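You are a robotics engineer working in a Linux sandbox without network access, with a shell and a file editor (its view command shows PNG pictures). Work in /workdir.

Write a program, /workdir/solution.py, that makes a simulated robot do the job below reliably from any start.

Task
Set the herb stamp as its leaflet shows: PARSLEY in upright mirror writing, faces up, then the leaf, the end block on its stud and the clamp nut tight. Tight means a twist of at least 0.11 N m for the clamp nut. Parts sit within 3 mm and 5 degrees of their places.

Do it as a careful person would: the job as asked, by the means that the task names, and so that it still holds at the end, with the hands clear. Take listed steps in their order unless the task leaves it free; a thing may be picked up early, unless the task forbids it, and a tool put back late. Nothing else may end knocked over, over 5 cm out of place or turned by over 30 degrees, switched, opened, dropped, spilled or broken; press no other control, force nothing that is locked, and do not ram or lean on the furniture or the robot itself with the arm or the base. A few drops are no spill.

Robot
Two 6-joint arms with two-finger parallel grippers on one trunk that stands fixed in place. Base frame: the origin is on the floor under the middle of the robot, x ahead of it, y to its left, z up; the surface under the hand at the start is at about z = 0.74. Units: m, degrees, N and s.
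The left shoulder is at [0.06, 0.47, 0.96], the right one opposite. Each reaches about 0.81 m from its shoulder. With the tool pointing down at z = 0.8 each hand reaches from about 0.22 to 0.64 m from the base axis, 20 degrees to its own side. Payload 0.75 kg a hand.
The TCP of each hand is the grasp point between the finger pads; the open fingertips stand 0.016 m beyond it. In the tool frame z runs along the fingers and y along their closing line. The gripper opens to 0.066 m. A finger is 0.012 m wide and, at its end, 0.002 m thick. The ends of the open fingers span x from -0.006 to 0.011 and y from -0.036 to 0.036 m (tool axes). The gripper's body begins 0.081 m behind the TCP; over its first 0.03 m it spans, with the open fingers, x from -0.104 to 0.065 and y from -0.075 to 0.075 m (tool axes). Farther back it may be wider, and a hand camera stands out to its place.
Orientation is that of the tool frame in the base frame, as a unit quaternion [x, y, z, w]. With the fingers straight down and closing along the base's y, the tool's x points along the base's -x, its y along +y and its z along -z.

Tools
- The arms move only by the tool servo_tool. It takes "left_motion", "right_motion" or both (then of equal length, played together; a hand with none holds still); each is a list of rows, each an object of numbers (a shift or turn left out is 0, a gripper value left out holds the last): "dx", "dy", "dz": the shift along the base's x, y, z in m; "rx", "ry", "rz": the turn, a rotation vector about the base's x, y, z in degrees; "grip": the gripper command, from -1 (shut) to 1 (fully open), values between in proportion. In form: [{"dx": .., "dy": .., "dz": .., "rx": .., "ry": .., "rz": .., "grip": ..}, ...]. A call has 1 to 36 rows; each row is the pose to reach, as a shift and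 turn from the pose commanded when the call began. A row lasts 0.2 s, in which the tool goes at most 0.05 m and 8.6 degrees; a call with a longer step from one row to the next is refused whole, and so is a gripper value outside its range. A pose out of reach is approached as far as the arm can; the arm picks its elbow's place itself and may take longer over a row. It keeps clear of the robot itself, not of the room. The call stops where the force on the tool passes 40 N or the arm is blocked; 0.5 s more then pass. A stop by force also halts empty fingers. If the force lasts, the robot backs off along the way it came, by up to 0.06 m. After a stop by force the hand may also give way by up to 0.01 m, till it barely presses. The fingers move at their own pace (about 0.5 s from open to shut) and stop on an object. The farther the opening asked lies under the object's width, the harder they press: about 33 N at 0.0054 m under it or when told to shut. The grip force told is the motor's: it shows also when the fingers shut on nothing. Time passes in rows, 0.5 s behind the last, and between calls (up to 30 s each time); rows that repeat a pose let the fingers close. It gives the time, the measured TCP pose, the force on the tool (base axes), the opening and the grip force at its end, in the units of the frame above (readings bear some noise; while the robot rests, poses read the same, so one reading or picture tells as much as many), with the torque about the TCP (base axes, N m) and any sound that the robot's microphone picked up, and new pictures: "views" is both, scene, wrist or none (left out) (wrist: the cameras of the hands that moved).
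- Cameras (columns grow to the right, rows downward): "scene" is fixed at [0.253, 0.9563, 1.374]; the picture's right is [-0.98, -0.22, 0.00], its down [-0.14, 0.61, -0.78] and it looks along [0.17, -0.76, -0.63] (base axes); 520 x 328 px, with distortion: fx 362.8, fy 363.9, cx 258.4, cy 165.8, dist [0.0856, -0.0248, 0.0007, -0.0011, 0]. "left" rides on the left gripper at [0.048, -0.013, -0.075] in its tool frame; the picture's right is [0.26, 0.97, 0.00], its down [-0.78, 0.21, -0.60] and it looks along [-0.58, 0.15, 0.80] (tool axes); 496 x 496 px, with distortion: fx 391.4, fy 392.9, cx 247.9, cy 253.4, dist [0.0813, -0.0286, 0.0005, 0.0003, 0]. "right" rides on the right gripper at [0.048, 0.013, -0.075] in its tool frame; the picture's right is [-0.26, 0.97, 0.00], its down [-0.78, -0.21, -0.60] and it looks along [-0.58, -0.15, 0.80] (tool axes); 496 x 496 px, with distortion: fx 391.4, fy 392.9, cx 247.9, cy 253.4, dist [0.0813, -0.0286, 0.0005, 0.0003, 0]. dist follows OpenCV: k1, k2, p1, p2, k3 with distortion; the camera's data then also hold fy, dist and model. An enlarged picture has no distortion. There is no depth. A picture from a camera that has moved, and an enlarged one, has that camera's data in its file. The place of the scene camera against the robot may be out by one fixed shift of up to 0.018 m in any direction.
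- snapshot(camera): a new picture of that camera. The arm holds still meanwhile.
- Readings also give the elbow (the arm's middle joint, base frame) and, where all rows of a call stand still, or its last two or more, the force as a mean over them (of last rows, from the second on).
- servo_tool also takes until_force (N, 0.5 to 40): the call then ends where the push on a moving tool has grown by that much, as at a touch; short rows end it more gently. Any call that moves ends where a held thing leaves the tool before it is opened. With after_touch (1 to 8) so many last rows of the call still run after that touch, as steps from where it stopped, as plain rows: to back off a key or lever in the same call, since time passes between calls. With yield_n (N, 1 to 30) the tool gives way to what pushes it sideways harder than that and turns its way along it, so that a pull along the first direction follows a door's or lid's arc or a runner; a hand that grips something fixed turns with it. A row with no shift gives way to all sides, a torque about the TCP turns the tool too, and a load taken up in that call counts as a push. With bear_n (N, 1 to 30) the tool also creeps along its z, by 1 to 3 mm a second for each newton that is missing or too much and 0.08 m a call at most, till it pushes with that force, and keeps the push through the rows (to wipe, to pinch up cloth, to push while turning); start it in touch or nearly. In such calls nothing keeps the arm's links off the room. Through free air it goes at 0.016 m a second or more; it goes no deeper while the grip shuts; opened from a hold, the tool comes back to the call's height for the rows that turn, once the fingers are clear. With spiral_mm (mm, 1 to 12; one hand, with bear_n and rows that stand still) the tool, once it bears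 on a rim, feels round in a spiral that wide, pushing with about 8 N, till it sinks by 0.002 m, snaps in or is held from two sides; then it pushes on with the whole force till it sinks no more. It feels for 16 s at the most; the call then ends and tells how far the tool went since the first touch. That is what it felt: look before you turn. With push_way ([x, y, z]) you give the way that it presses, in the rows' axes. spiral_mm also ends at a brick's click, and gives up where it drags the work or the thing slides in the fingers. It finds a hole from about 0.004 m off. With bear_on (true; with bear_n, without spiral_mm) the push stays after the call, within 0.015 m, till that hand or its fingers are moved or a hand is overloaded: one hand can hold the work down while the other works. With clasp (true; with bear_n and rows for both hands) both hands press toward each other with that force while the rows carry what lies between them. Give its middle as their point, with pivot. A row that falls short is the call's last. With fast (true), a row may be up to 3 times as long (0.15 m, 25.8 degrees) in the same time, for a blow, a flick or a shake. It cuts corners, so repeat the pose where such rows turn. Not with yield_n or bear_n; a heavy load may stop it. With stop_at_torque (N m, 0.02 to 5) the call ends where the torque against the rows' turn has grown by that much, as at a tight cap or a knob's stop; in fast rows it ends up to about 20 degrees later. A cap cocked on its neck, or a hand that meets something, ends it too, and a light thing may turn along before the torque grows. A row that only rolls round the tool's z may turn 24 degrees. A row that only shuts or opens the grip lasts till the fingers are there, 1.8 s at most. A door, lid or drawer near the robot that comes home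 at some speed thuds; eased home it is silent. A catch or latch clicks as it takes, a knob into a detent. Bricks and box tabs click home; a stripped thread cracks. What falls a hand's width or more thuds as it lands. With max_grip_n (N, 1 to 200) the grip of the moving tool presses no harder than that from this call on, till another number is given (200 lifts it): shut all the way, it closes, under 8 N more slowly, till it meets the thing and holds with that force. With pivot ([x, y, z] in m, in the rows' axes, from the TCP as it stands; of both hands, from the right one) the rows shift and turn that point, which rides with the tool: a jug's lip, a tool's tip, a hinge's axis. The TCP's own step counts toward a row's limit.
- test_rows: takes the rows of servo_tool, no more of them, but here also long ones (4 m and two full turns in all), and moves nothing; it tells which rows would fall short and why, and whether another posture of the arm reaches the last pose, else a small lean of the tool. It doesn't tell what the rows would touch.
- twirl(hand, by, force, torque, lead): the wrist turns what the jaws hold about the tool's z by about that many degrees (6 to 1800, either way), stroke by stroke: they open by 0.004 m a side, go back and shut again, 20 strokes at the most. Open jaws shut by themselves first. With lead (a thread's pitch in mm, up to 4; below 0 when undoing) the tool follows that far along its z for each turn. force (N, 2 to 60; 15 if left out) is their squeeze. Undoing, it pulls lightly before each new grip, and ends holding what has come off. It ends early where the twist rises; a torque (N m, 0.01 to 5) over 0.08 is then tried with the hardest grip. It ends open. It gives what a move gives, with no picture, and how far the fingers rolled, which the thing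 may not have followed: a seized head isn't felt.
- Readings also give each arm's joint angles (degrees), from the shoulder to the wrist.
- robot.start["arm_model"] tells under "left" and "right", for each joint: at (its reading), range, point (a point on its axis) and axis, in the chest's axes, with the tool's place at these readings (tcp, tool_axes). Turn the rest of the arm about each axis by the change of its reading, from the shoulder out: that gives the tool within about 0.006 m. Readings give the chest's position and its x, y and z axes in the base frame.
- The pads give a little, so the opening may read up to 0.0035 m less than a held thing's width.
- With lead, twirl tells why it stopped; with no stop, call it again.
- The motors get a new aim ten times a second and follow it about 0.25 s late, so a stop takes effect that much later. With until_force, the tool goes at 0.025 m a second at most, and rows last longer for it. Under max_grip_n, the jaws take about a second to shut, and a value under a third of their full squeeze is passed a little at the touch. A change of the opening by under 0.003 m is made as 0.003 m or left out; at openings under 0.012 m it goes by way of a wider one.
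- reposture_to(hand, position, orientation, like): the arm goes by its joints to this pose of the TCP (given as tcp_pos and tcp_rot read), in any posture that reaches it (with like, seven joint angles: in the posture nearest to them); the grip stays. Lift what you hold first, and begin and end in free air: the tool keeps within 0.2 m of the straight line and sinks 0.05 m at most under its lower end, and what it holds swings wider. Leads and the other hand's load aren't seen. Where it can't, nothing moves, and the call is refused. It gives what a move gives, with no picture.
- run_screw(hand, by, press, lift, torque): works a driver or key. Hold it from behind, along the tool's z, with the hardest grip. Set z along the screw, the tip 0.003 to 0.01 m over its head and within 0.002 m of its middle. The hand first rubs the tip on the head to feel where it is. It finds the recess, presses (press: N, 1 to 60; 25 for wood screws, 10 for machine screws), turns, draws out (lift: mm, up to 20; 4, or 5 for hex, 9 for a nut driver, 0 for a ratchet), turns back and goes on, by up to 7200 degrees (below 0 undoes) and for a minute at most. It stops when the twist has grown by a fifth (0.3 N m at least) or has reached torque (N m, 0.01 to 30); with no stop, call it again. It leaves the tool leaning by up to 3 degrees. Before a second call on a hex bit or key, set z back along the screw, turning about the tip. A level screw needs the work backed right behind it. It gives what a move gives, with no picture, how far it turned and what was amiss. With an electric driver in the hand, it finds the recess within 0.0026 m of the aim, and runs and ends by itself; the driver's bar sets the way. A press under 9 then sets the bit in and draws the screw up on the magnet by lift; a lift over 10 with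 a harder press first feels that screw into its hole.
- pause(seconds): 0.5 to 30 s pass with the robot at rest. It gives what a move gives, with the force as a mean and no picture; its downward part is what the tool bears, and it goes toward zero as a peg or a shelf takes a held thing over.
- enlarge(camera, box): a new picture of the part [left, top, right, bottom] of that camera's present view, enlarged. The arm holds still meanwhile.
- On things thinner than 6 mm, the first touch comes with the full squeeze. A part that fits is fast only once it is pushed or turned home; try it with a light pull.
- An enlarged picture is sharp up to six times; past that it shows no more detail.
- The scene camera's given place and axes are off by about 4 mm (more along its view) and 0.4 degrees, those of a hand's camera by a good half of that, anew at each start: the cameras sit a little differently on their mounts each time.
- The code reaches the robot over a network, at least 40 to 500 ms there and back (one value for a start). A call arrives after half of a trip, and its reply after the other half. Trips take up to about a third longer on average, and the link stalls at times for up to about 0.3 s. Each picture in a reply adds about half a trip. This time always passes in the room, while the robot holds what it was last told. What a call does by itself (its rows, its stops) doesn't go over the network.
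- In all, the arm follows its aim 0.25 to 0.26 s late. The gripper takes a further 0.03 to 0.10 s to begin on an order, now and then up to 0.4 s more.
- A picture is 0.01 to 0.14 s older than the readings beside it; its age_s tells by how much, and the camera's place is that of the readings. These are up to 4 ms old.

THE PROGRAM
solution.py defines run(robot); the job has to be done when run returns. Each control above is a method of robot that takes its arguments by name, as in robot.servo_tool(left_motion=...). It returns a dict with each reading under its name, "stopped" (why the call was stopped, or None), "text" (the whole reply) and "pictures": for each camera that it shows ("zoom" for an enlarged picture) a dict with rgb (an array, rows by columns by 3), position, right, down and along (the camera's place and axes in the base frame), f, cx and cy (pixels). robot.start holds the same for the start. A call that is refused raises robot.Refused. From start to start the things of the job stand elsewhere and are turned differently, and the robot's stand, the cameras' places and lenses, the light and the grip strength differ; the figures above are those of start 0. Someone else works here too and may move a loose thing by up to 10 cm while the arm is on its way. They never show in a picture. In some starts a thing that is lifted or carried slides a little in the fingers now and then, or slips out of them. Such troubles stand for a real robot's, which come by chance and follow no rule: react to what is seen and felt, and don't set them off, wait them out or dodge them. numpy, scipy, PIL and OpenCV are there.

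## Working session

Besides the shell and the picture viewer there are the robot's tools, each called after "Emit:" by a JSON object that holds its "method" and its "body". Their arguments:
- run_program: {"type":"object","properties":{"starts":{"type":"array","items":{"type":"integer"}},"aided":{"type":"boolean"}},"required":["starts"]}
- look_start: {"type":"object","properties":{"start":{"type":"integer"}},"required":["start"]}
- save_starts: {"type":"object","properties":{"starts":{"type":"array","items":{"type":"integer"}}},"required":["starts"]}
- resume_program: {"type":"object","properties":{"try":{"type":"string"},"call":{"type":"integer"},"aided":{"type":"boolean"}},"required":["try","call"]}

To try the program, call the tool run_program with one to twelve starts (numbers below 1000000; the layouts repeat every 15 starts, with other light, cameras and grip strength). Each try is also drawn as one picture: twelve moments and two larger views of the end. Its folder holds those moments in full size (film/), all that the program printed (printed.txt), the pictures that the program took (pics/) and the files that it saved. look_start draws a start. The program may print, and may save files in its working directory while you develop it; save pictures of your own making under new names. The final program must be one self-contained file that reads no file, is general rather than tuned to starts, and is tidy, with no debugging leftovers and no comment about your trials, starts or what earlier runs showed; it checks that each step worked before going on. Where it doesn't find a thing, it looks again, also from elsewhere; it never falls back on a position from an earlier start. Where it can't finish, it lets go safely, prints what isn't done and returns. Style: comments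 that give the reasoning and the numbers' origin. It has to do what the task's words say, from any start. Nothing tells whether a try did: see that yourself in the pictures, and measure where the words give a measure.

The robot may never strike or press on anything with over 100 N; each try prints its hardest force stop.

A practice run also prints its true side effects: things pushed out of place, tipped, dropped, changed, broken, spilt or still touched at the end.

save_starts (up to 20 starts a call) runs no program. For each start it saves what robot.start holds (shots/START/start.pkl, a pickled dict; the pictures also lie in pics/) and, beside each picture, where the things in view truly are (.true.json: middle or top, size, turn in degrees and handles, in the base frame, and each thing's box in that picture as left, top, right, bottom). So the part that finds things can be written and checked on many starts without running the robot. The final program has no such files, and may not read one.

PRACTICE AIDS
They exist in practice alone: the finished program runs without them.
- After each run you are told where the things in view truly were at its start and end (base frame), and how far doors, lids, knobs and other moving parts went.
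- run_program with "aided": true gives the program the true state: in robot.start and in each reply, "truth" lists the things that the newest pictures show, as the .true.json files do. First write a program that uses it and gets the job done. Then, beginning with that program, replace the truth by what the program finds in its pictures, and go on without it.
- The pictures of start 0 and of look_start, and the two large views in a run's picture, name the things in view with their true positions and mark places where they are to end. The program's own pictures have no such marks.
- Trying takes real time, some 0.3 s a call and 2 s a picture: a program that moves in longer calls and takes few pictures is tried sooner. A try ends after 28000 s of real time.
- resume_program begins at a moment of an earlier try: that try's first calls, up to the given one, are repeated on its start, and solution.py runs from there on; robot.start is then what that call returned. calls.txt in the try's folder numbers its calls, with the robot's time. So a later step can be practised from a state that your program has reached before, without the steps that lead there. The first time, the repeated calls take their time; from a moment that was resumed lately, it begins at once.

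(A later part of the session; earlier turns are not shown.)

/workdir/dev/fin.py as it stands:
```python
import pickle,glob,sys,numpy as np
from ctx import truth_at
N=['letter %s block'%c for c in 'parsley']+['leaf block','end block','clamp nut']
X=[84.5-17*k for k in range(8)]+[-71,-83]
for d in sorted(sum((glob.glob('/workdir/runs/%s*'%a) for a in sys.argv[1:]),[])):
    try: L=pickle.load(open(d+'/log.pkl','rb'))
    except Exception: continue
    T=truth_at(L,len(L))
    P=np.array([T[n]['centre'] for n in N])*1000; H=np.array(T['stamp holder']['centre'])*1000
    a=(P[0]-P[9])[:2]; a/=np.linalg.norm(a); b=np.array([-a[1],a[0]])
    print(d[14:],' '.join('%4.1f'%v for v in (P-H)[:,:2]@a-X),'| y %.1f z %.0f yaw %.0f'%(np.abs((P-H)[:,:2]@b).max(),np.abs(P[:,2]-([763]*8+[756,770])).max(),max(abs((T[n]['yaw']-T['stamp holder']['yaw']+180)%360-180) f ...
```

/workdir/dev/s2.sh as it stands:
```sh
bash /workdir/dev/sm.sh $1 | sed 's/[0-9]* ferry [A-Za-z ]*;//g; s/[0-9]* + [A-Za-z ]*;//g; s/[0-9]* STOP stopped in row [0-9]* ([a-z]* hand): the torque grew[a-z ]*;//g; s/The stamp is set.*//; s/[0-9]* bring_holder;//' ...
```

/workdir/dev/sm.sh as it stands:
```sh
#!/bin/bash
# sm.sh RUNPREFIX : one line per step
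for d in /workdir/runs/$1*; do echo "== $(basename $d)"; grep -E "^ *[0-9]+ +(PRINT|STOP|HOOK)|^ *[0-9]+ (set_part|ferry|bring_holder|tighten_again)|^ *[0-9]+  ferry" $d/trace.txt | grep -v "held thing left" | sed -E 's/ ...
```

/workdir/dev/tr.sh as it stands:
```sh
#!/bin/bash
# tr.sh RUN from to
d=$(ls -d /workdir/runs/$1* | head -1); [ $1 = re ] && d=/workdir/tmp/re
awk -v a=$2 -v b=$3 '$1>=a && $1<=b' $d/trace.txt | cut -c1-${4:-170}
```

Emit:
{"method": "run_program", "body": {"starts": [316,317,318,319,320,321,322,323,324,325,326], "aided": true}}

```text
start 316: the program ran to its end; ended at 1442 s after 508 calls; force stops 0; side effects: none; picture: runs/061_start316/film.png
truly, at the start (base frame, m): stamp holder middle [0.491, 0.045, 0.758], turned 6.0 degrees; letter e block middle [0.579, 0.122, 0.755], turned -44.0 degrees; letter s block middle [0.414, 0.149, 0.755], turned -45.0 degrees; letter a block middle [0.346, 0.181, 0.755], turned 143.0 degrees; letter p block middle [0.403, 0.108, 0.755], turned 11.0 degrees; leaf block middle [0.528, 0.117, 0.755], turned -3.0 degrees; letter y block middle [0.662, 0.36, 0.755], turned 97.0 degrees; letter r block middle [0.416, 0.255, 0.755], turned 37.0 degrees; letter l block middle [0.481, -0.085, 0.755], turned 95.0 degrees; end block middle [0.429, -0.041, 0.748], turned -166.0 degrees; clamp nut middle [0.466, -0.145, 0.746], turned 164.0 degrees; letter f block middle [0.487, 0.313, 0.763], turned -90.0 degrees; letter t block middle [0.539, 0.229, 0.763], turned -90.0 degrees; letter board middle [0.539, 0.25, 0.746], turned -90.0 degrees; letter b block middle [0.591, 0.271, 0.763], turned -90.0 degrees; letter v block middle [0.591, 0.187, 0.763], turned -90.0 degrees
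truly, at the end (base frame, m): stamp holder middle [0.386, 0.054, 0.758], turned 27.0 degrees; letter e block middle [0.386, 0.054, 0.763], turned 27.0 degrees; letter s block middle [0.416, 0.069, 0.763], turned 27.0 degrees; letter a block middle [0.446, 0.084, 0.763], turned 27.0 degrees; letter p block middle [0.461, 0.092, 0.763], turned 27.0 degrees; leaf block middle [0.355, 0.039, 0.763], turned 27.0 degrees; letter y block middle [0.37, 0.046, 0.763], turned 27.0 degrees; letter r block middle [0.431, 0.077, 0.763], turned 27.0 degrees; letter l block middle [0.401, 0.061, 0.763], turned 27.0 degrees; end block middle [0.323, 0.022, 0.756], turned 26.0 degrees; clamp nut middle [0.312, 0.017, 0.77], turned -163.0 degrees; ribbon die middle [0.449, -0.61, 0.747], turned -90.0 degrees; clover die middle [0.459, -0.69, 0.747], turned -90.0 degrees; square die middle [0.464, -0.77, 0.747], turned -90.0 degrees; piston middle [0.541, -0.655, 0.753], turned -90.0 degrees; extruder barrel middle [0.629, -0.62, 0.78], turned -90.0 degrees
The stamp is set, and the clamp nut took a twist of 0.23 N m.
calls 509 sim 1441 real 1008 cpu 171

start 317: the program ran to its end; ended at 1588 s after 588 calls; force stops 0; side effects: none; picture: runs/061_start317/film.png
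truly, at the start (base frame, m): stamp holder middle [0.396, -0.064, 0.758], turned -164.0 degrees; letter e block middle [0.427, 0.174, 0.755], turned -78.0 degrees; letter s block middle [0.493, 0.341, 0.755], turned -112.0 degrees; letter a block middle [0.602, -0.142, 0.762], turned -51.0 degrees; letter p block middle [0.403, 0.253, 0.755], turned -110.0 degrees; leaf block middle [0.543, -0.06, 0.755], turned 155.0 degrees; letter y block middle [0.441, -0.168, 0.755], turned 87.0 degrees; letter r block middle [0.646, 0.08, 0.755], turned 172.0 degrees; letter l block middle [0.69, 0.17, 0.755], turned 34.0 degrees; end block middle [0.332, 0.039, 0.748], turned 90.0 degrees; clamp nut middle [0.49, -0.297, 0.746], turned -120.0 degrees; letter f block middle [0.487, 0.213, 0.763], turned -90.0 degrees; letter t block middle [0.539, 0.129, 0.763], turned -90.0 degrees; letter board middle [0.539, 0.15, 0.746], turned -90.0 degrees; letter b block middle [0.591, 0.171, 0.763], turned -90.0 degrees; letter v block middle [0.591, 0.087, 0.763], turned -90.0 degrees
truly, at the end (base frame, m): stamp holder middle [0.378, -0.102, 0.758], turned 170.0 degrees; letter e block middle [0.379, -0.103, 0.763], turned 170.0 degrees; letter s block middle [0.345, -0.097, 0.763], turned 170.0 degrees; letter a block middle [0.312, -0.091, 0.763], turned 170.0 degrees; letter p block middle [0.295, -0.088, 0.763], turned 170.0 degrees; leaf block middle [0.414, -0.108, 0.763], turned 170.0 degrees; letter y block middle [0.396, -0.105, 0.763], turned 170.0 degrees; letter r block middle [0.329, -0.094, 0.763], turned 170.0 degrees; letter l block middle [0.362, -0.1, 0.763], turned 170.0 degrees; end block middle [0.448, -0.114, 0.756], turned 170.0 degrees; clamp nut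 middle [0.46, -0.116, 0.77], turned 37.0 degrees; bridge bar middle [0.439, -0.555, 0.746], turned -87.0 degrees; ribbon die middle [0.449, -0.71, 0.747], turned -90.0 degrees; clover die middle [0.459, -0.79, 0.747], turned -90.0 degrees; piston middle [0.541, -0.755, 0.753], turned -90.0 degrees; thumb nut middle [0.514, -0.41, 0.747], turned -90.0 degrees
The stamp is set, and the clamp nut took a twist of 0.18 N m.
calls 589 sim 1587 real 1046 cpu 168

start 318: the program ran to its end; ended at 1106 s after 456 calls; force stops 0; side effects: none; picture: runs/061_start318/film.png
truly, at the start (base frame, m): stamp holder middle [0.373, -0.034, 0.758], turned 15.0 degrees; letter e block middle [0.77, 0.401, 0.755], turned 93.0 degrees; letter s block middle [0.582, 0.121, 0.755], turned 75.0 degrees; letter a block middle [0.657, 0.107, 0.755], turned 134.0 degrees; letter p block middle [0.564, 0.057, 0.755], turned 13.0 degrees; leaf block middle [0.429, 0.321, 0.755], turned -29.0 degrees; letter y block middle [0.354, 0.199, 0.755], turned 16.0 degrees; letter r block middle [0.706, 0.337, 0.755], turned -153.0 degrees; letter l block middle [0.379, 0.324, 0.755], turned -140.0 degrees; end block middle [0.399, 0.106, 0.748], turned -77.0 degrees; clamp nut middle [0.564, 0.173, 0.746], turned -60.0 degrees; letter f block middle [0.537, 0.363, 0.763], turned -90.0 degrees; letter t block middle [0.589, 0.279, 0.763], turned -90.0 degrees; letter board middle [0.589, 0.3, 0.746], turned -90.0 degrees; thumb nut middle [0.564, -0.26, 0.747], turned -90.0 degrees; letter v block middle [0.641, 0.237, 0.763], turned -90.0 degrees
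truly, at the end (base frame, m): stamp holder middle [0.333, 0.026, 0.758], turned 35.0 degrees; letter e block middle [0.332, 0.025, 0.763], turned 35.0 degrees; letter s block middle [0.36, 0.045, 0.763], turned 35.0 degrees; letter a block middle [0.388, 0.065, 0.763], turned 35.0 degrees; letter p block middle [0.402, 0.075, 0.763], turned 35.0 degrees; leaf block middle [0.304, 0.006, 0.763], turned 35.0 degrees; letter y block middle [0.319, 0.016, 0.763], turned 35.0 degrees; letter r block middle [0.374, 0.055, 0.763], turned 35.0 degrees; letter l block middle [0.346, 0.035, 0.763], turned 35.0 degrees; end block middle [0.275, -0.015, 0.756], turned 35.0 degrees; clamp nut middle [0.265, -0.022, 0.77], turned 141.0 degrees; ribbon die middle [0.499, -0.56, 0.747], turned -90.0 degrees; clover die middle [0.509, -0.64, 0.747], turned -90.0 degrees; square die middle [0.514, -0.72, 0.747], turned -90.0 degrees; bridge bar middle [0.489, -0.405, 0.746], turned -87.0 degrees; piston middle [0.591, -0.605, 0.753], turned -90.0 degrees
The stamp is set, and the clamp nut took a twist of 0.24 N m.
calls 457 sim 1106 real 814 cpu 103

start 319: the program ran to its end; ended at 1283 s after 480 calls; force stops 0; side effects: none; picture: runs/061_start319/film.png
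truly, at the start (base frame, m): stamp holder middle [0.421, -0.127, 0.758], turned 54.0 degrees; letter e block middle [0.48, 0.019, 0.755], turned -106.0 degrees; letter s block middle [0.54, -0.02, 0.755], turned 97.0 degrees; letter a block middle [0.403, 0.25, 0.755], turned 26.0 degrees; letter p block middle [0.382, 0.14, 0.755], turned 60.0 degrees; leaf block middle [0.585, -0.03, 0.755], turned -172.0 degrees; letter y block middle [0.443, 0.31, 0.755], turned -89.0 degrees; letter r block middle [0.741, 0.21, 0.755], turned 173.0 degrees; letter l block middle [0.595, -0.114, 0.755], turned 108.0 degrees; end block middle [0.551, -0.184, 0.748], turned 88.0 degrees; clamp nut middle [0.461, -0.301, 0.746], turned -90.0 degrees; letter f block middle [0.487, 0.213, 0.763], turned -90.0 degrees; letter t block middle [0.539, 0.129, 0.763], turned -90.0 degrees; letter board middle [0.539, 0.15, 0.746], turned -90.0 degrees; thumb nut middle [0.444, -0.42, 0.747], turned -90.0 degrees; letter v block middle [0.591, 0.087, 0.763], turned -90.0 degrees
truly, at the end (base frame, m): stamp holder middle [0.39, -0.172, 0.758], turned 54.0 degrees; letter e block middle [0.39, -0.173, 0.763], turned 54.0 degrees; letter s block middle [0.41, -0.145, 0.763], turned 54.0 degrees; letter a block middle [0.429, -0.117, 0.763], turned 54.0 degrees; letter p block middle [0.44, -0.104, 0.763], turned 54.0 degrees; leaf block middle [0.369, -0.2, 0.763], turned 54.0 degrees; letter y block middle [0.38, -0.186, 0.763], turned 54.0 degrees; letter r block middle [0.419, -0.131, 0.763], turned 54.0 degrees; letter l block middle [0.399, -0.159, 0.763], turned 54.0 degrees; end block middle [0.348, -0.23, 0.756], turned 54.0 degrees; clamp nut middle [0.341, -0.239, 0.77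], turned -50.0 degrees; bridge bar middle [0.439, -0.555, 0.746], turned -87.0 degrees; ribbon die middle [0.449, -0.71, 0.747], turned -90.0 degrees; thumb nut middle [0.444, -0.42, 0.747], turned -90.0 degrees; clover die middle [0.459, -0.79, 0.747], turned -90.0 degrees; piston middle [0.541, -0.755, 0.753], turned -90.0 degrees
The stamp is set, and the clamp nut took a twist of 0.23 N m.
calls 481 sim 1282 real 853 cpu 113

start 320: the program ran to its end; ended at 1291 s after 491 calls; force stops 0; side effects: none; picture: runs/061_start320/film.png
truly, at the start (base frame, m): stamp holder middle [0.545, -0.002, 0.758], turned -95.0 degrees; letter s block middle [0.333, 0.13, 0.755], turned -160.0 degrees; letter a block middle [0.681, 0.263, 0.755], turned -127.0 degrees; letter p block middle [0.518, 0.226, 0.755], turned -151.0 degrees; leaf block middle [0.447, 0.036, 0.755], turned 129.0 degrees; letter r block middle [0.417, 0.351, 0.755], turned 3.0 degrees; letter l block middle [0.581, 0.153, 0.748], turned 35.0 degrees; end block middle [0.395, 0.293, 0.748], turned -36.0 degrees; clamp nut middle [0.487, -0.136, 0.746], turned -166.0 degrees; letter t block middle [0.539, 0.329, 0.763], turned -90.0 degrees; letter f block middle [0.487, 0.413, 0.763], turned -90.0 degrees; letter board middle [0.539, 0.35, 0.746], turned -90.0 degrees; letter v block middle [0.591, 0.287, 0.763], turned -90.0 degrees; letter b block middle [0.591, 0.371, 0.763], turned -90.0 degrees; herb marker middle [0.619, 0.115, 0.743], turned -89.0 degrees; thumb nut middle [0.444, -0.22, 0.747], turned -90.0 degrees
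truly, at the end (base frame, m): stamp holder middle [0.444, 0.124, 0.758], turned -109.0 degrees; letter e block middle [0.444, 0.125, 0.763], turned -109.0 degrees; letter s block middle [0.433, 0.093, 0.763], turned -109.0 degrees; letter a block middle [0.423, 0.061, 0.763], turned -109.0 degrees; letter p block middle [0.417, 0.044, 0.763], turned -109.0 degrees; leaf block middle [0.455, 0.157, 0.763], turned -109.0 degrees; letter y block middle [0.45, 0.141, 0.763], turned -109.0 degrees; letter r block middle [0.428, 0.077, 0.763], turned -109.0 degrees; letter l block middle [0.439, 0.109, 0.763], turned -109.0 degrees; end block middle [0.466, 0.191, 0.756], turned -109.0 degrees; clamp nut middle [0.471, 0.203, 0.77], turned 73.0 degrees; clover die middle [0.459, -0.59, 0.747], turned -90.0 degrees; square die middle [0.464, -0.67, 0.747], turned -90.0 degrees; piston middle [0.541, -0.555, 0.753], turned -90.0 degrees; letter f block middle [0.487, 0.413, 0.763], turned -90.0 degrees; clay slug middle [0.629, -0.615, 0.767], turned -90.0 degrees
The stamp is set, and the clamp nut took a twist of 0.18 N m.
calls 492 sim 1291 real 1055 cpu 198

start 321: the program ran to its end; ended at 1077 s after 431 calls; force stops 0; side effects: none; picture: runs/061_start321/film.png
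truly, at the start (base frame, m): stamp holder middle [0.358, -0.041, 0.758], turned 176.0 degrees; letter e block middle [0.651, 0.271, 0.755], turned -145.0 degrees; letter s block middle [0.495, 0.067, 0.755], turned 135.0 degrees; letter a block middle [0.348, 0.146, 0.755], turned 154.0 degrees; letter p block middle [0.442, 0.151, 0.755], turned 99.0 degrees; leaf block middle [0.486, 0.461, 0.755], turned 50.0 degrees; letter r block middle [0.402, 0.059, 0.755], turned -55.0 degrees; letter l block middle [0.342, 0.079, 0.755], turned -132.0 degrees; end block middle [0.536, -0.023, 0.748], turned 13.0 degrees; clamp nut middle [0.559, 0.047, 0.746], turned -42.0 degrees; letter f block middle [0.487, 0.363, 0.763], turned -90.0 degrees; letter t block middle [0.539, 0.279, 0.763], turned -90.0 degrees; letter board middle [0.539, 0.3, 0.746], turned -90.0 degrees; letter b block middle [0.591, 0.321, 0.763], turned -90.0 degrees; letter v block middle [0.591, 0.237, 0.763], turned -90.0 degrees; thumb nut middle [0.444, -0.27, 0.747], turned -90.0 degrees
truly, at the end (base frame, m): stamp holder middle [0.371, 0.034, 0.758], turned -148.0 degrees; letter e block middle [0.372, 0.035, 0.763], turned -148.0 degrees; letter s block middle [0.343, 0.017, 0.763], turned -148.0 degrees; letter a block middle [0.314, -0.001, 0.763], turned -148.0 degrees; letter p block middle [0.3, -0.011, 0.763], turned -148.0 degrees; leaf block middle [0.401, 0.053, 0.763], turned -148.0 degrees; letter y block middle [0.386, 0.044, 0.763], turned -148.0 degrees; letter r block middle [0.329, 0.008, 0.763], turned -148.0 degrees; letter l block middle [0.357, 0.026, 0.763], turned -148.0 degrees; end block middle [0.432, 0.072, 0.756], turned -148.0 degrees; clamp nut middle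 [0.441, 0.078, 0.77], turned 137.0 degrees; ribbon die middle [0.449, -0.56, 0.747], turned -90.0 degrees; clover die middle [0.459, -0.64, 0.747], turned -90.0 degrees; square die middle [0.464, -0.72, 0.747], turned -90.0 degrees; bridge bar middle [0.439, -0.405, 0.746], turned -87.0 degrees; piston middle [0.541, -0.605, 0.753], turned -90.0 degrees
The stamp is set, and the clamp nut took a twist of 0.25 N m.
calls 432 sim 1076 real 778 cpu 99

start 322: the program ran to its end; ended at 6046 s after 1830 calls; force stops 0; side effects: none; picture: runs/061_start322/film.png
truly, at the start (base frame, m): stamp holder middle [0.564, -0.29, 0.758], turned 82.0 degrees; letter e block middle [0.331, -0.143, 0.755], turned 56.0 degrees; letter s block middle [0.471, 0.164, 0.751], turned 70.0 degrees; letter a block middle [0.523, -0.143, 0.755], turned -93.0 degrees; letter p block middle [0.579, -0.133, 0.755], turned 1.0 degrees; leaf block middle [0.651, 0.208, 0.755], turned 134.0 degrees; letter y block middle [0.38, -0.125, 0.755], turned -43.0 degrees; letter r block middle [0.473, -0.216, 0.755], turned -145.0 degrees; letter l block middle [0.449, -0.077, 0.755], turned -6.0 degrees; end block middle [0.429, -0.374, 0.748], turned 29.0 degrees; clamp nut middle [0.436, -0.308, 0.746], turned 119.0 degrees; thumb nut middle [0.444, -0.52, 0.747], turned -90.0 degrees; thumb nut middle [0.514, -0.51, 0.747], turned -90.0 degrees; letter f block middle [0.487, 0.113, 0.763], turned -90.0 degrees; herb marker middle [0.659, -0.215, 0.743], turned -86.0 degrees; press screw middle [0.619, -0.51, 0.776], turned -90.0 degrees
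truly, at the end (base frame, m): stamp holder middle [0.542, -0.301, 0.758], turned 92.0 degrees; letter e block middle [0.331, -0.143, 0.755], turned 56.0 degrees; letter s block middle [0.471, 0.164, 0.751], turned 70.0 degrees; letter a block middle [0.54, -0.234, 0.763], turned 93.0 degrees; letter p block middle [0.539, -0.217, 0.763], turned 93.0 degrees; leaf block middle [0.651, 0.208, 0.755], turned 134.0 degrees; letter y block middle [0.38, -0.125, 0.755], turned -43.0 degrees; letter r block middle [0.541, -0.252, 0.763], turned 92.0 degrees; letter l block middle [0.449, -0.077, 0.755], turned -6.0 degrees; end block middle [0.429, -0.374, 0.748], turned 29.0 degrees; clamp nut middle [0.436, -0.308, 0.746], turned 119.0 degrees; bridge bar middle [0.439, -0.655, 0.746], turned -87.0 degrees; thumb nut middle [0.444, -0.52, 0.747], turned -90.0 degrees; thumb nut middle [0.514, -0.51, 0.747], turned -90.0 degrees; ribbon die middle [0.449, -0.81, 0.747], turned -90.0 degrees; press screw middle [0.619, -0.51, 0.776], turned -90.0 degrees
Not done, as the S is nowhere to be seen. Still to be set: S, L, E, Y, leaf, end block, clamp nut
calls 1831 sim 6045 real 5226 cpu 3259

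start 323: the program ran to its end; ended at 1054 s after 396 calls; force stops 0; side effects: none; picture: runs/061_start323/film.png
truly, at the start (base frame, m): stamp holder middle [0.327, -0.01, 0.758], turned 83.0 degrees; letter e block middle [0.47, 0.503, 0.755], turned 5.0 degrees; letter s block middle [0.47, 0.116, 0.755], turned -27.0 degrees; letter a block middle [0.531, 0.476, 0.755], turned -34.0 degrees; letter p block middle [0.56, 0.181, 0.755], turned -139.0 degrees; leaf block middle [0.712, 0.416, 0.755], turned 39.0 degrees; letter y block middle [0.506, 0.198, 0.755], turned 45.0 degrees; letter r block middle [0.309, 0.264, 0.755], turned -154.0 degrees; letter l block middle [0.38, 0.167, 0.755], turned 44.0 degrees; end block middle [0.495, -0.077, 0.748], turned -115.0 degrees; clamp nut middle [0.437, 0.023, 0.746], turned -15.0 degrees; letter f block middle [0.487, 0.413, 0.763], turned -90.0 degrees; letter t block middle [0.539, 0.329, 0.763], turned -90.0 degrees; letter board middle [0.539, 0.35, 0.746], turned -90.0 degrees; letter v block middle [0.591, 0.287, 0.763], turned -90.0 degrees; letter b block middle [0.591, 0.371, 0.763], turned -90.0 degrees
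truly, at the end (base frame, m): stamp holder middle [0.307, 0.051, 0.758], turned 70.0 degrees; letter e block middle [0.306, 0.05, 0.763], turned 70.0 degrees; letter s block middle [0.318, 0.082, 0.763], turned 70.0 degrees; letter a block middle [0.33, 0.114, 0.763], turned 70.0 degrees; letter p block middle [0.336, 0.13, 0.763], turned 70.0 degrees; leaf block middle [0.294, 0.018, 0.763], turned 69.0 degrees; letter y block middle [0.3, 0.034, 0.763], turned 70.0 degrees; letter r block middle [0.324, 0.098, 0.763], turned 70.0 degrees; letter l block middle [0.312, 0.066, 0.763], turned 70.0 degrees; end block middle [0.282, -0.016, 0.756], turned 69.0 degrees; clamp nut middle [0.278, -0.027, 0.77], turned -112.0 degrees; clover die middle [0.459, -0.59, 0.747], turned -90.0 degrees; ribbon die middle [0.449, -0.51, 0.747], turned -90.0 degrees; square die middle [0.464, -0.67, 0.747], turned -90.0 degrees; piston middle [0.541, -0.555, 0.753], turned -90.0 degrees; bridge bar middle [0.439, -0.355, 0.746], turned -87.0 degrees
The stamp is set, and the clamp nut took a twist of 0.31 N m.
calls 397 sim 1054 real 778 cpu 106

start 324: the program ran to its end; ended at 1314 s after 488 calls; force stops 0; side effects: none; picture: runs/061_start324/film.png
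truly, at the start (base frame, m): stamp holder middle [0.379, -0.039, 0.758], turned 149.0 degrees; letter e block middle [0.616, 0.005, 0.755], turned -88.0 degrees; letter s block middle [0.541, 0.328, 0.755], turned 13.0 degrees; letter a block middle [0.656, 0.106, 0.755], turned 19.0 degrees; letter p block middle [0.687, 0.226, 0.755], turned -81.0 degrees; leaf block middle [0.532, -0.178, 0.755], turned 130.0 degrees; letter y block middle [0.682, 0.293, 0.755], turned -134.0 degrees; letter r block middle [0.349, 0.059, 0.755], turned -47.0 degrees; letter l block middle [0.297, 0.11, 0.755], turned -109.0 degrees; end block middle [0.538, -0.073, 0.748], turned -168.0 degrees; clamp nut middle [0.499, -0.29, 0.746], turned 117.0 degrees; letter f block middle [0.487, 0.213, 0.763], turned -90.0 degrees; letter b block middle [0.591, 0.171, 0.763], turned -90.0 degrees; letter t block middle [0.539, 0.129, 0.763], turned -90.0 degrees; letter board middle [0.539, 0.15, 0.746], turned -90.0 degrees; letter v block middle [0.591, 0.087, 0.763], turned -90.0 degrees
truly, at the end (base frame, m): stamp holder middle [0.379, -0.041, 0.758], turned 148.0 degrees; letter e block middle [0.38, -0.041, 0.763], turned 147.0 degrees; letter s block middle [0.351, -0.023, 0.763], turned 147.0 degrees; letter a block middle [0.322, -0.005, 0.763], turned 147.0 degrees; letter p block middle [0.308, 0.004, 0.763], turned 147.0 degrees; leaf block middle [0.409, -0.06, 0.763], turned 148.0 degrees; letter y block middle [0.394, -0.05, 0.763], turned 147.0 degrees; letter r block middle [0.336, -0.014, 0.763], turned 147.0 degrees; letter l block middle [0.365, -0.032, 0.763], turned 147.0 degrees; end block middle [0.439, -0.078, 0.756], turned 148.0 degrees; clamp nut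 middle [0.449, -0.085, 0.77], turned -109.0 degrees; bridge bar middle [0.439, -0.555, 0.746], turned -87.0 degrees; ribbon die middle [0.449, -0.71, 0.747], turned -90.0 degrees; thumb nut middle [0.444, -0.42, 0.747], turned -90.0 degrees; clover die middle [0.459, -0.79, 0.747], turned -90.0 degrees; thumb nut middle [0.514, -0.41, 0.747], turned -90.0 degrees
The stamp is set, and the clamp nut took a twist of 0.23 N m.
calls 489 sim 1314 real 853 cpu 109

start 325: the program ran to its end; ended at 1433 s after 512 calls; force stops 0; side effects: none; picture: runs/061_start325/film.png
truly, at the start (base frame, m): stamp holder middle [0.488, -0.074, 0.758], turned -111.0 degrees; letter e block middle [0.583, 0.059, 0.755], turned -146.0 degrees; letter s block middle [0.684, 0.329, 0.755], turned 134.0 degrees; letter a block middle [0.455, 0.059, 0.755], turned -130.0 degrees; letter p block middle [0.51, 0.098, 0.755], turned 87.0 degrees; leaf block middle [0.62, 0.437, 0.755], turned 81.0 degrees; letter y block middle [0.344, 0.015, 0.755], turned -140.0 degrees; letter r block middle [0.657, 0.24, 0.755], turned -44.0 degrees; letter l block middle [0.656, 0.188, 0.751], turned -85.0 degrees; end block middle [0.348, 0.27, 0.748], turned -163.0 degrees; clamp nut middle [0.396, 0.079, 0.746], turned -176.0 degrees; letter f block middle [0.487, 0.313, 0.763], turned -90.0 degrees; letter t block middle [0.539, 0.229, 0.763], turned -90.0 degrees; letter board middle [0.539, 0.25, 0.746], turned -90.0 degrees; letter v block middle [0.591, 0.187, 0.763], turned -90.0 degrees; letter b block middle [0.591, 0.271, 0.763], turned -90.0 degrees
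truly, at the end (base frame, m): stamp holder middle [0.372, 0.028, 0.758], turned -148.0 degrees; letter e block middle [0.372, 0.028, 0.763], turned -148.0 degrees; letter s block middle [0.344, 0.01, 0.763], turned -148.0 degrees; letter a block middle [0.315, -0.008, 0.763], turned -148.0 degrees; letter p block middle [0.3, -0.017, 0.763], turned -148.0 degrees; leaf block middle [0.401, 0.046, 0.763], turned -148.0 degrees; letter y block middle [0.387, 0.037, 0.763], turned -148.0 degrees; letter r block middle [0.329, 0.001, 0.763], turned -148.0 degrees; letter l block middle [0.358, 0.019, 0.763], turned -148.0 degrees; end block middle [0.432, 0.066, 0.756], turned -149.0 degrees; clamp nut middle [0.442, 0.072, 0.77], turned 24.0 degrees; ribbon die middle [0.449, -0.61, 0.747], turned -90.0 degrees; clover die middle [0.459, -0.69, 0.747], turned -90.0 degrees; bridge bar middle [0.439, -0.455, 0.746], turned -87.0 degrees; square die middle [0.464, -0.77, 0.747], turned -90.0 degrees; piston middle [0.541, -0.655, 0.753], turned -90.0 degrees
The stamp is set, and the clamp nut took a twist of 0.21 N m.
calls 513 sim 1433 real 1092 cpu 188

start 326: the program ran to its end; ended at 1104 s after 454 calls; force stops 0; side effects: none; picture: runs/061_start326/film.png
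truly, at the start (base frame, m): stamp holder middle [0.517, 0.083, 0.758], turned 9.0 degrees; letter e block middle [0.465, 0.446, 0.755], turned 178.0 degrees; letter s block middle [0.367, 0.085, 0.755], turned -170.0 degrees; letter a block middle [0.768, 0.329, 0.755], turned -155.0 degrees; letter p block middle [0.37, 0.192, 0.755], turned -2.0 degrees; leaf block middle [0.405, 0.243, 0.755], turned 146.0 degrees; letter y block middle [0.638, 0.162, 0.755], turned 153.0 degrees; letter r block middle [0.685, 0.176, 0.755], turned 121.0 degrees; letter l block middle [0.452, 0.328, 0.755], turned 66.0 degrees; end block middle [0.432, -0.015, 0.748], turned 52.0 degrees; clamp nut middle [0.608, -0.041, 0.746], turned -44.0 degrees; letter f block middle [0.537, 0.363, 0.763], turned -90.0 degrees; letter t block middle [0.589, 0.279, 0.763], turned -90.0 degrees; letter board middle [0.589, 0.3, 0.746], turned -90.0 degrees; letter v block middle [0.641, 0.237, 0.763], turned -90.0 degrees; letter b block middle [0.641, 0.321, 0.763], turned -90.0 degrees
truly, at the end (base frame, m): stamp holder middle [0.369, 0.027, 0.758], turned 33.0 degrees; letter e block middle [0.369, 0.026, 0.763], turned 33.0 degrees; letter s block middle [0.397, 0.045, 0.763], turned 33.0 degrees; letter a block middle [0.425, 0.063, 0.763], turned 33.0 degrees; letter p block middle [0.44, 0.072, 0.763], turned 33.0 degrees; leaf block middle [0.34, 0.008, 0.763], turned 33.0 degrees; letter y block middle [0.354, 0.017, 0.763], turned 33.0 degrees; letter r block middle [0.411, 0.054, 0.763], turned 33.0 degrees; letter l block middle [0.383, 0.035, 0.763], turned 33.0 degrees; end block middle [0.31, -0.012, 0.756], turned 33.0 degrees; clamp nut middle [0.299, -0.018,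 0.77], turned -31.0 degrees; ribbon die middle [0.499, -0.56, 0.747], turned -90.0 degrees; clover die middle [0.509, -0.64, 0.747], turned -90.0 degrees; square die middle [0.514, -0.72, 0.747], turned -90.0 degrees; bridge bar middle [0.489, -0.405, 0.746], turned -87.0 degrees; piston middle [0.591, -0.605, 0.753], turned -90.0 degrees
The stamp is set, and the clamp nut took a twist of 0.29 N m.
calls 455 sim 1104 real 828 cpu 108
```

```bash
cd /workdir && bash dev/s2.sh 061 2>&1 | tail -60
```

```text
061_start316	 44 ? end block;290 ? Y;320 ? Y;505 
061_start317	 65 ? P;102 ? P;128 ? P;141 ? P;171 ? P;346 !L is not where it was;346 ? L;584 
061_start318	 61 !holder is not where it was;61 ? holder;68 bring_holder;453 
061_start319	 60 !P is not where it was;60 ? P;477 
061_start320	 171 ? S;200 ? S;224 ? S;267 ? L;488 
061_start321	 427 
061_start322	 165 !something is in the hand's way;179 !S is not where it was;179 ? S;201 !S is not where it was;201 ? S;314 !S is not where it was;314 ? S;416 !S is not where it was;416 ? S;584 !S is not where it was;584 ? S;598 !S is not where it was;600 ? S;757 !S is not where it was;759 ? S;865 !S is not where it was;865 ? S;960 !S is not where it was;960 ? S;1070 !fingers missed the S;1081 !fingers missed the S;1092 !fingers missed the S;1103 !fingers missed the S;1109 !S is not where it 
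061_start323	 39 ? clamp nut;393 
061_start324	 124 !row is not where it was;343 !leaf lies otherwise than it seemed to;484 
061_start325	 245 ? L;270 ? L;491 tighten_again;508 
061_start326	 237 !Y is not where it was;237 ? Y;451 
061_start316 -0.4 -0.4  0.0  0.0  0.0  0.5 -0.4  0.1  0.3  0.3 | y 0.5 z 0 yaw 1
061_start317 -0.3 -0.6 -0.9 -0.1 -0.4 -0.7 -0.7 -2.0 -0.0 -0.2 | y 0.8 z 0 yaw 0
061_start318  0.1 -0.1 -0.3 -0.5 -0.7 -0.9  0.3 -0.7 -0.0 -0.2 | y 0.4 z 0 yaw 0
061_start319 -0.1 -0.1 -0.3  0.1 -0.7 -0.3  0.3 -0.5 -0.6 -0.0 | y 1.1 z 0 yaw 0
061_start320 -0.1 -1.1 -0.9 -0.6 -0.7 -0.4 -0.5 -0.3  0.5 -0.5 | y 0.7 z 0 yaw 0
061_start321 -0.4 -0.6 -1.1 -0.7 -0.4 -0.9 -0.5 -1.0 -0.9  0.3 | y 0.8 z 0 yaw 0
061_start322 -31.1 -24.6 -18.8 221.2 62.1 -53.0 12.6 453.2 -62.0 -1.1 | y 395.5 z 24 yaw 135
061_start323 -0.3 -0.4 -0.5 -0.6 -0.7 -0.8 -0.9 -1.0 -0.5 -0.2 | y 0.8 z 0 yaw 1
061_start324 -0.4 -0.1  0.3 -0.2  0.1 -0.3  0.0 -1.0  0.5  0.3 | y 0.7 z 0 yaw 1
061_start325  0.4 -0.1  0.3 -0.2  0.1  0.5  0.0  0.4 -0.0  0.3 | y 0.4 z 0 yaw 1
061_start326 -0.4 -0.9 -0.6 -0.2 -0.4 -0.0 -0.5 -0.2  0.3 -0.2 | y 1.1 z 0 yaw 0
```

```bash
cd /workdir && grep "PRINT" runs/061_start322/trace.txt | cut -c1-200 | head -60; wc -l runs/061_start322/trace.txt; ls runs/061_start322 | head -20
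```

```text
 165 PRINT Trouble: something is in the hand's way
 179 PRINT Trouble: the S is not where it was
 179   PRINT Looking for the S
 201 PRINT Trouble: the S is not where it was
 201   PRINT Looking for the S
 314 PRINT Trouble: the S is not where it was
 314   PRINT Looking for the S
 416 PRINT Trouble: the S is not where it was
 416   PRINT Looking for the S
 584 PRINT Trouble: the S is not where it was
 584   PRINT Looking for the S
 598 PRINT Trouble: the S is not where it was
 600   PRINT Looking for the S
 757 PRINT Trouble: the S is not where it was
 759   PRINT Looking for the S
 865 PRINT Trouble: the S is not where it was
 865   PRINT Looking for the S
 960 PRINT Trouble: the S is not where it was
 960   PRINT Looking for the S
1070 PRINT Trouble: the fingers missed the S
1081 PRINT Trouble: the fingers missed the S
1092 PRINT Trouble: the fingers missed the S
1103 PRINT Trouble: the fingers missed the S
1109 PRINT Trouble: the S is not where it was
1109   PRINT Looking for the S
1203 PRINT Trouble: the fingers missed the S
1213 PRINT Trouble: the S is not where it was
1215   PRINT Looking for the S
1303 PRINT Trouble: the S is not where it was
1303   PRINT Looking for the S
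1399 PRINT Trouble: a pose is out of reach
1404 PRINT Trouble: the S is not where it was
1406   PRINT Looking for the S
1557 PRINT Trouble: a pose is out of reach
1564 PRINT Trouble: the S is not where it was
1566   PRINT Looking for the S
1665 PRINT Trouble: the S is not where it was
1665   PRINT Looking for the S
1828 PRINT Not done, as the S is nowhere to be seen. Still to be set: S, L, E, Y, leaf, end block, clamp nut
1830 PRINT calls 1831 sim 6045 real 5226 cpu 3259
2062 runs/061_start322/trace.txt
calls.txt
film
film.png
fits
log.pkl
pics
printed.txt
solution.py
trace.txt
```

```bash
cd /workdir && bash dev/tr.sh 061_start322 0 45 190 | head -90
```

```text
   0  survey 980.00 610.00
   0   look_over [520.  90. 740.] 610.00 980.00
   1     renewed left [287.1 26.4 1059.1|y-0.3 l1.4] 2.20
   3     move l [260.0 600.0 980.0|y-0.0 l0.0] off [-0.1 -0.2  0.6] F [1.3 0.2 0.8] w66.0
   4     renewed right [415.5 -292.4 1027.9|y0.2 l1.1] 11.60
   5     move r [254.9 -132.3 980.0|y35.0 l20.0] off [-0.2 -1.4  0.6] F [-1.1 -1.9 -0.2] w66.0
   7     move r [484.3 -225.0 980.0|y30.0 l20.0] off [0.2 0.1 0.2] F [2.1 1.3 1. ] w66.0
   9     move r [397.6 -275.0 980.0|y5.0 l20.0] off [ 0.2 -0.1  0.4] F [-0.3  0.3  0.1] w66.0
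  11     move r [542.5 -384.9 980.0|y10.0 l20.0] off [-0.9 -0.6  0.3] F [-2.8 -0.4 -1.5] w66.0
  13     move r [285.4 -387.9 980.0|y-5.0 l20.0] off [0.8 0.6 0.3] F [ 1.1  0.8 -0.9] w66.0
  15     move r [493.2 -393.6 980.0|y10.0 l20.0] off [-1.8 -0.4  0.5] F [-3.3  0.  -1.1] w66.0
  17     move r [260.0 -600.0 980.0|y-0.0 l0.0] off [-0.5 -0.6  1.3] F [ 1.4 -0.1 -0.1] w66.0
  19     move l [374.9 94.6 980.0|y-25.0 l20.0] off [-0.2  0.4 -0.1] F [-3.2  4.2 -1.5] w66.0
  22     move l [254.9 132.3 980.0|y-110.0 l20.0] off [ 0.  -0.8  0.8] F [ 0.7 -2.3  0.2] w66.0
  25     move l [320.4 251.5 980.0|y10.0 l20.0] off [ 0.6 -0.1  0.2] F [-0.1 -0.1 -0.4] w66.0
  27     move l [520.3 302.4 980.0|y-45.0 l20.0] off [ 1.5  0.9 -2.1] F [ 5.  -1.9  0.4] w66.0
  29     move l [520.3 302.4 980.0|y30.0 l20.0] off [-1.2 -0.  -0.4] F [-3.4  0.8 -1.1] w66.0
  31     move l [493.2 393.6 980.0|y-10.0 l20.0] off [ 0.5  0.3 -0.3] F [ 1.5 -0.9  0.6] w66.0
  33     move l [296.3 428.3 980.0|y40.0 l20.0] off [ 0.4  0.3 -0.3] F [-0.4 -0.8  0.4] w66.0
  35     move l [349.9 470.0 980.0|y25.0 l20.0] off [-1.   0.   0.3] F [-0.3 -0.2 -0.6] w66.0
  37     move l [345.5 520.4 980.0|y10.0 l20.0] off [-0.3  0.1  0. ] F [-0.2 -0.1  0.3] w66.0
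  39     move l [591.7 563.8 980.0|y-15.0 l5.0] off [ 0.  -0.5 -1.7] F [-2.9 -1.2 -1.8] w66.0
  40    offsets left [-0.1 -0.1 -0.1  0.6  0.7  0.6] [0.6 0.4 0.6 0.5 0.6 0.5]
  40    offsets right [ 0.7 -0.2  0.4 -2.5 -1.  -1.3] [0.4 0.4 0.6 0.3 0.7 0.5]
  40   more_landmarks left
  40    offsets left [-0.1 -0.1 -0.1  0.6  0.7  0.6] [0.6 0.4 0.6 0.5 0.6 0.5]
  40    offsets right [ 0.7 -0.2  0.4 -2.5 -1.  -1.3] [0.4 0.4 0.6 0.3 0.7 0.5]
  40   more_landmarks right
  40    offsets left [-0.1 -0.1 -0.1  0.6  0.7  0.6] [0.6 0.4 0.6 0.5 0.6 0.5]
  40    offsets right [ 0.7 -0.2  0.4 -2.5 -1.  -1.3] [0.4 0.4 0.6 0.3 0.7 0.5]
  40   find_fallen S (16) 610.00 0.68
  40    look_round S [470.3 165.3 753.6] 40 0.68
  40     look_over [470.3 165.3 753.6] 130 955.00
  42       move l [342.7 132.9 955.0|y-0.0 l20.0] off [-0.4  0.1  0.3] F [ 0.4 -0.2 -0.5] w66.0
  44       move l [278.4 209.5 955.0|y-25.0 l20.0] off [ 0.2  0.9 -0.5] F [-1.   0.6 -0.9] w66.0
  45     look_over [470.3 165.3 753.6] 200 980.00
```

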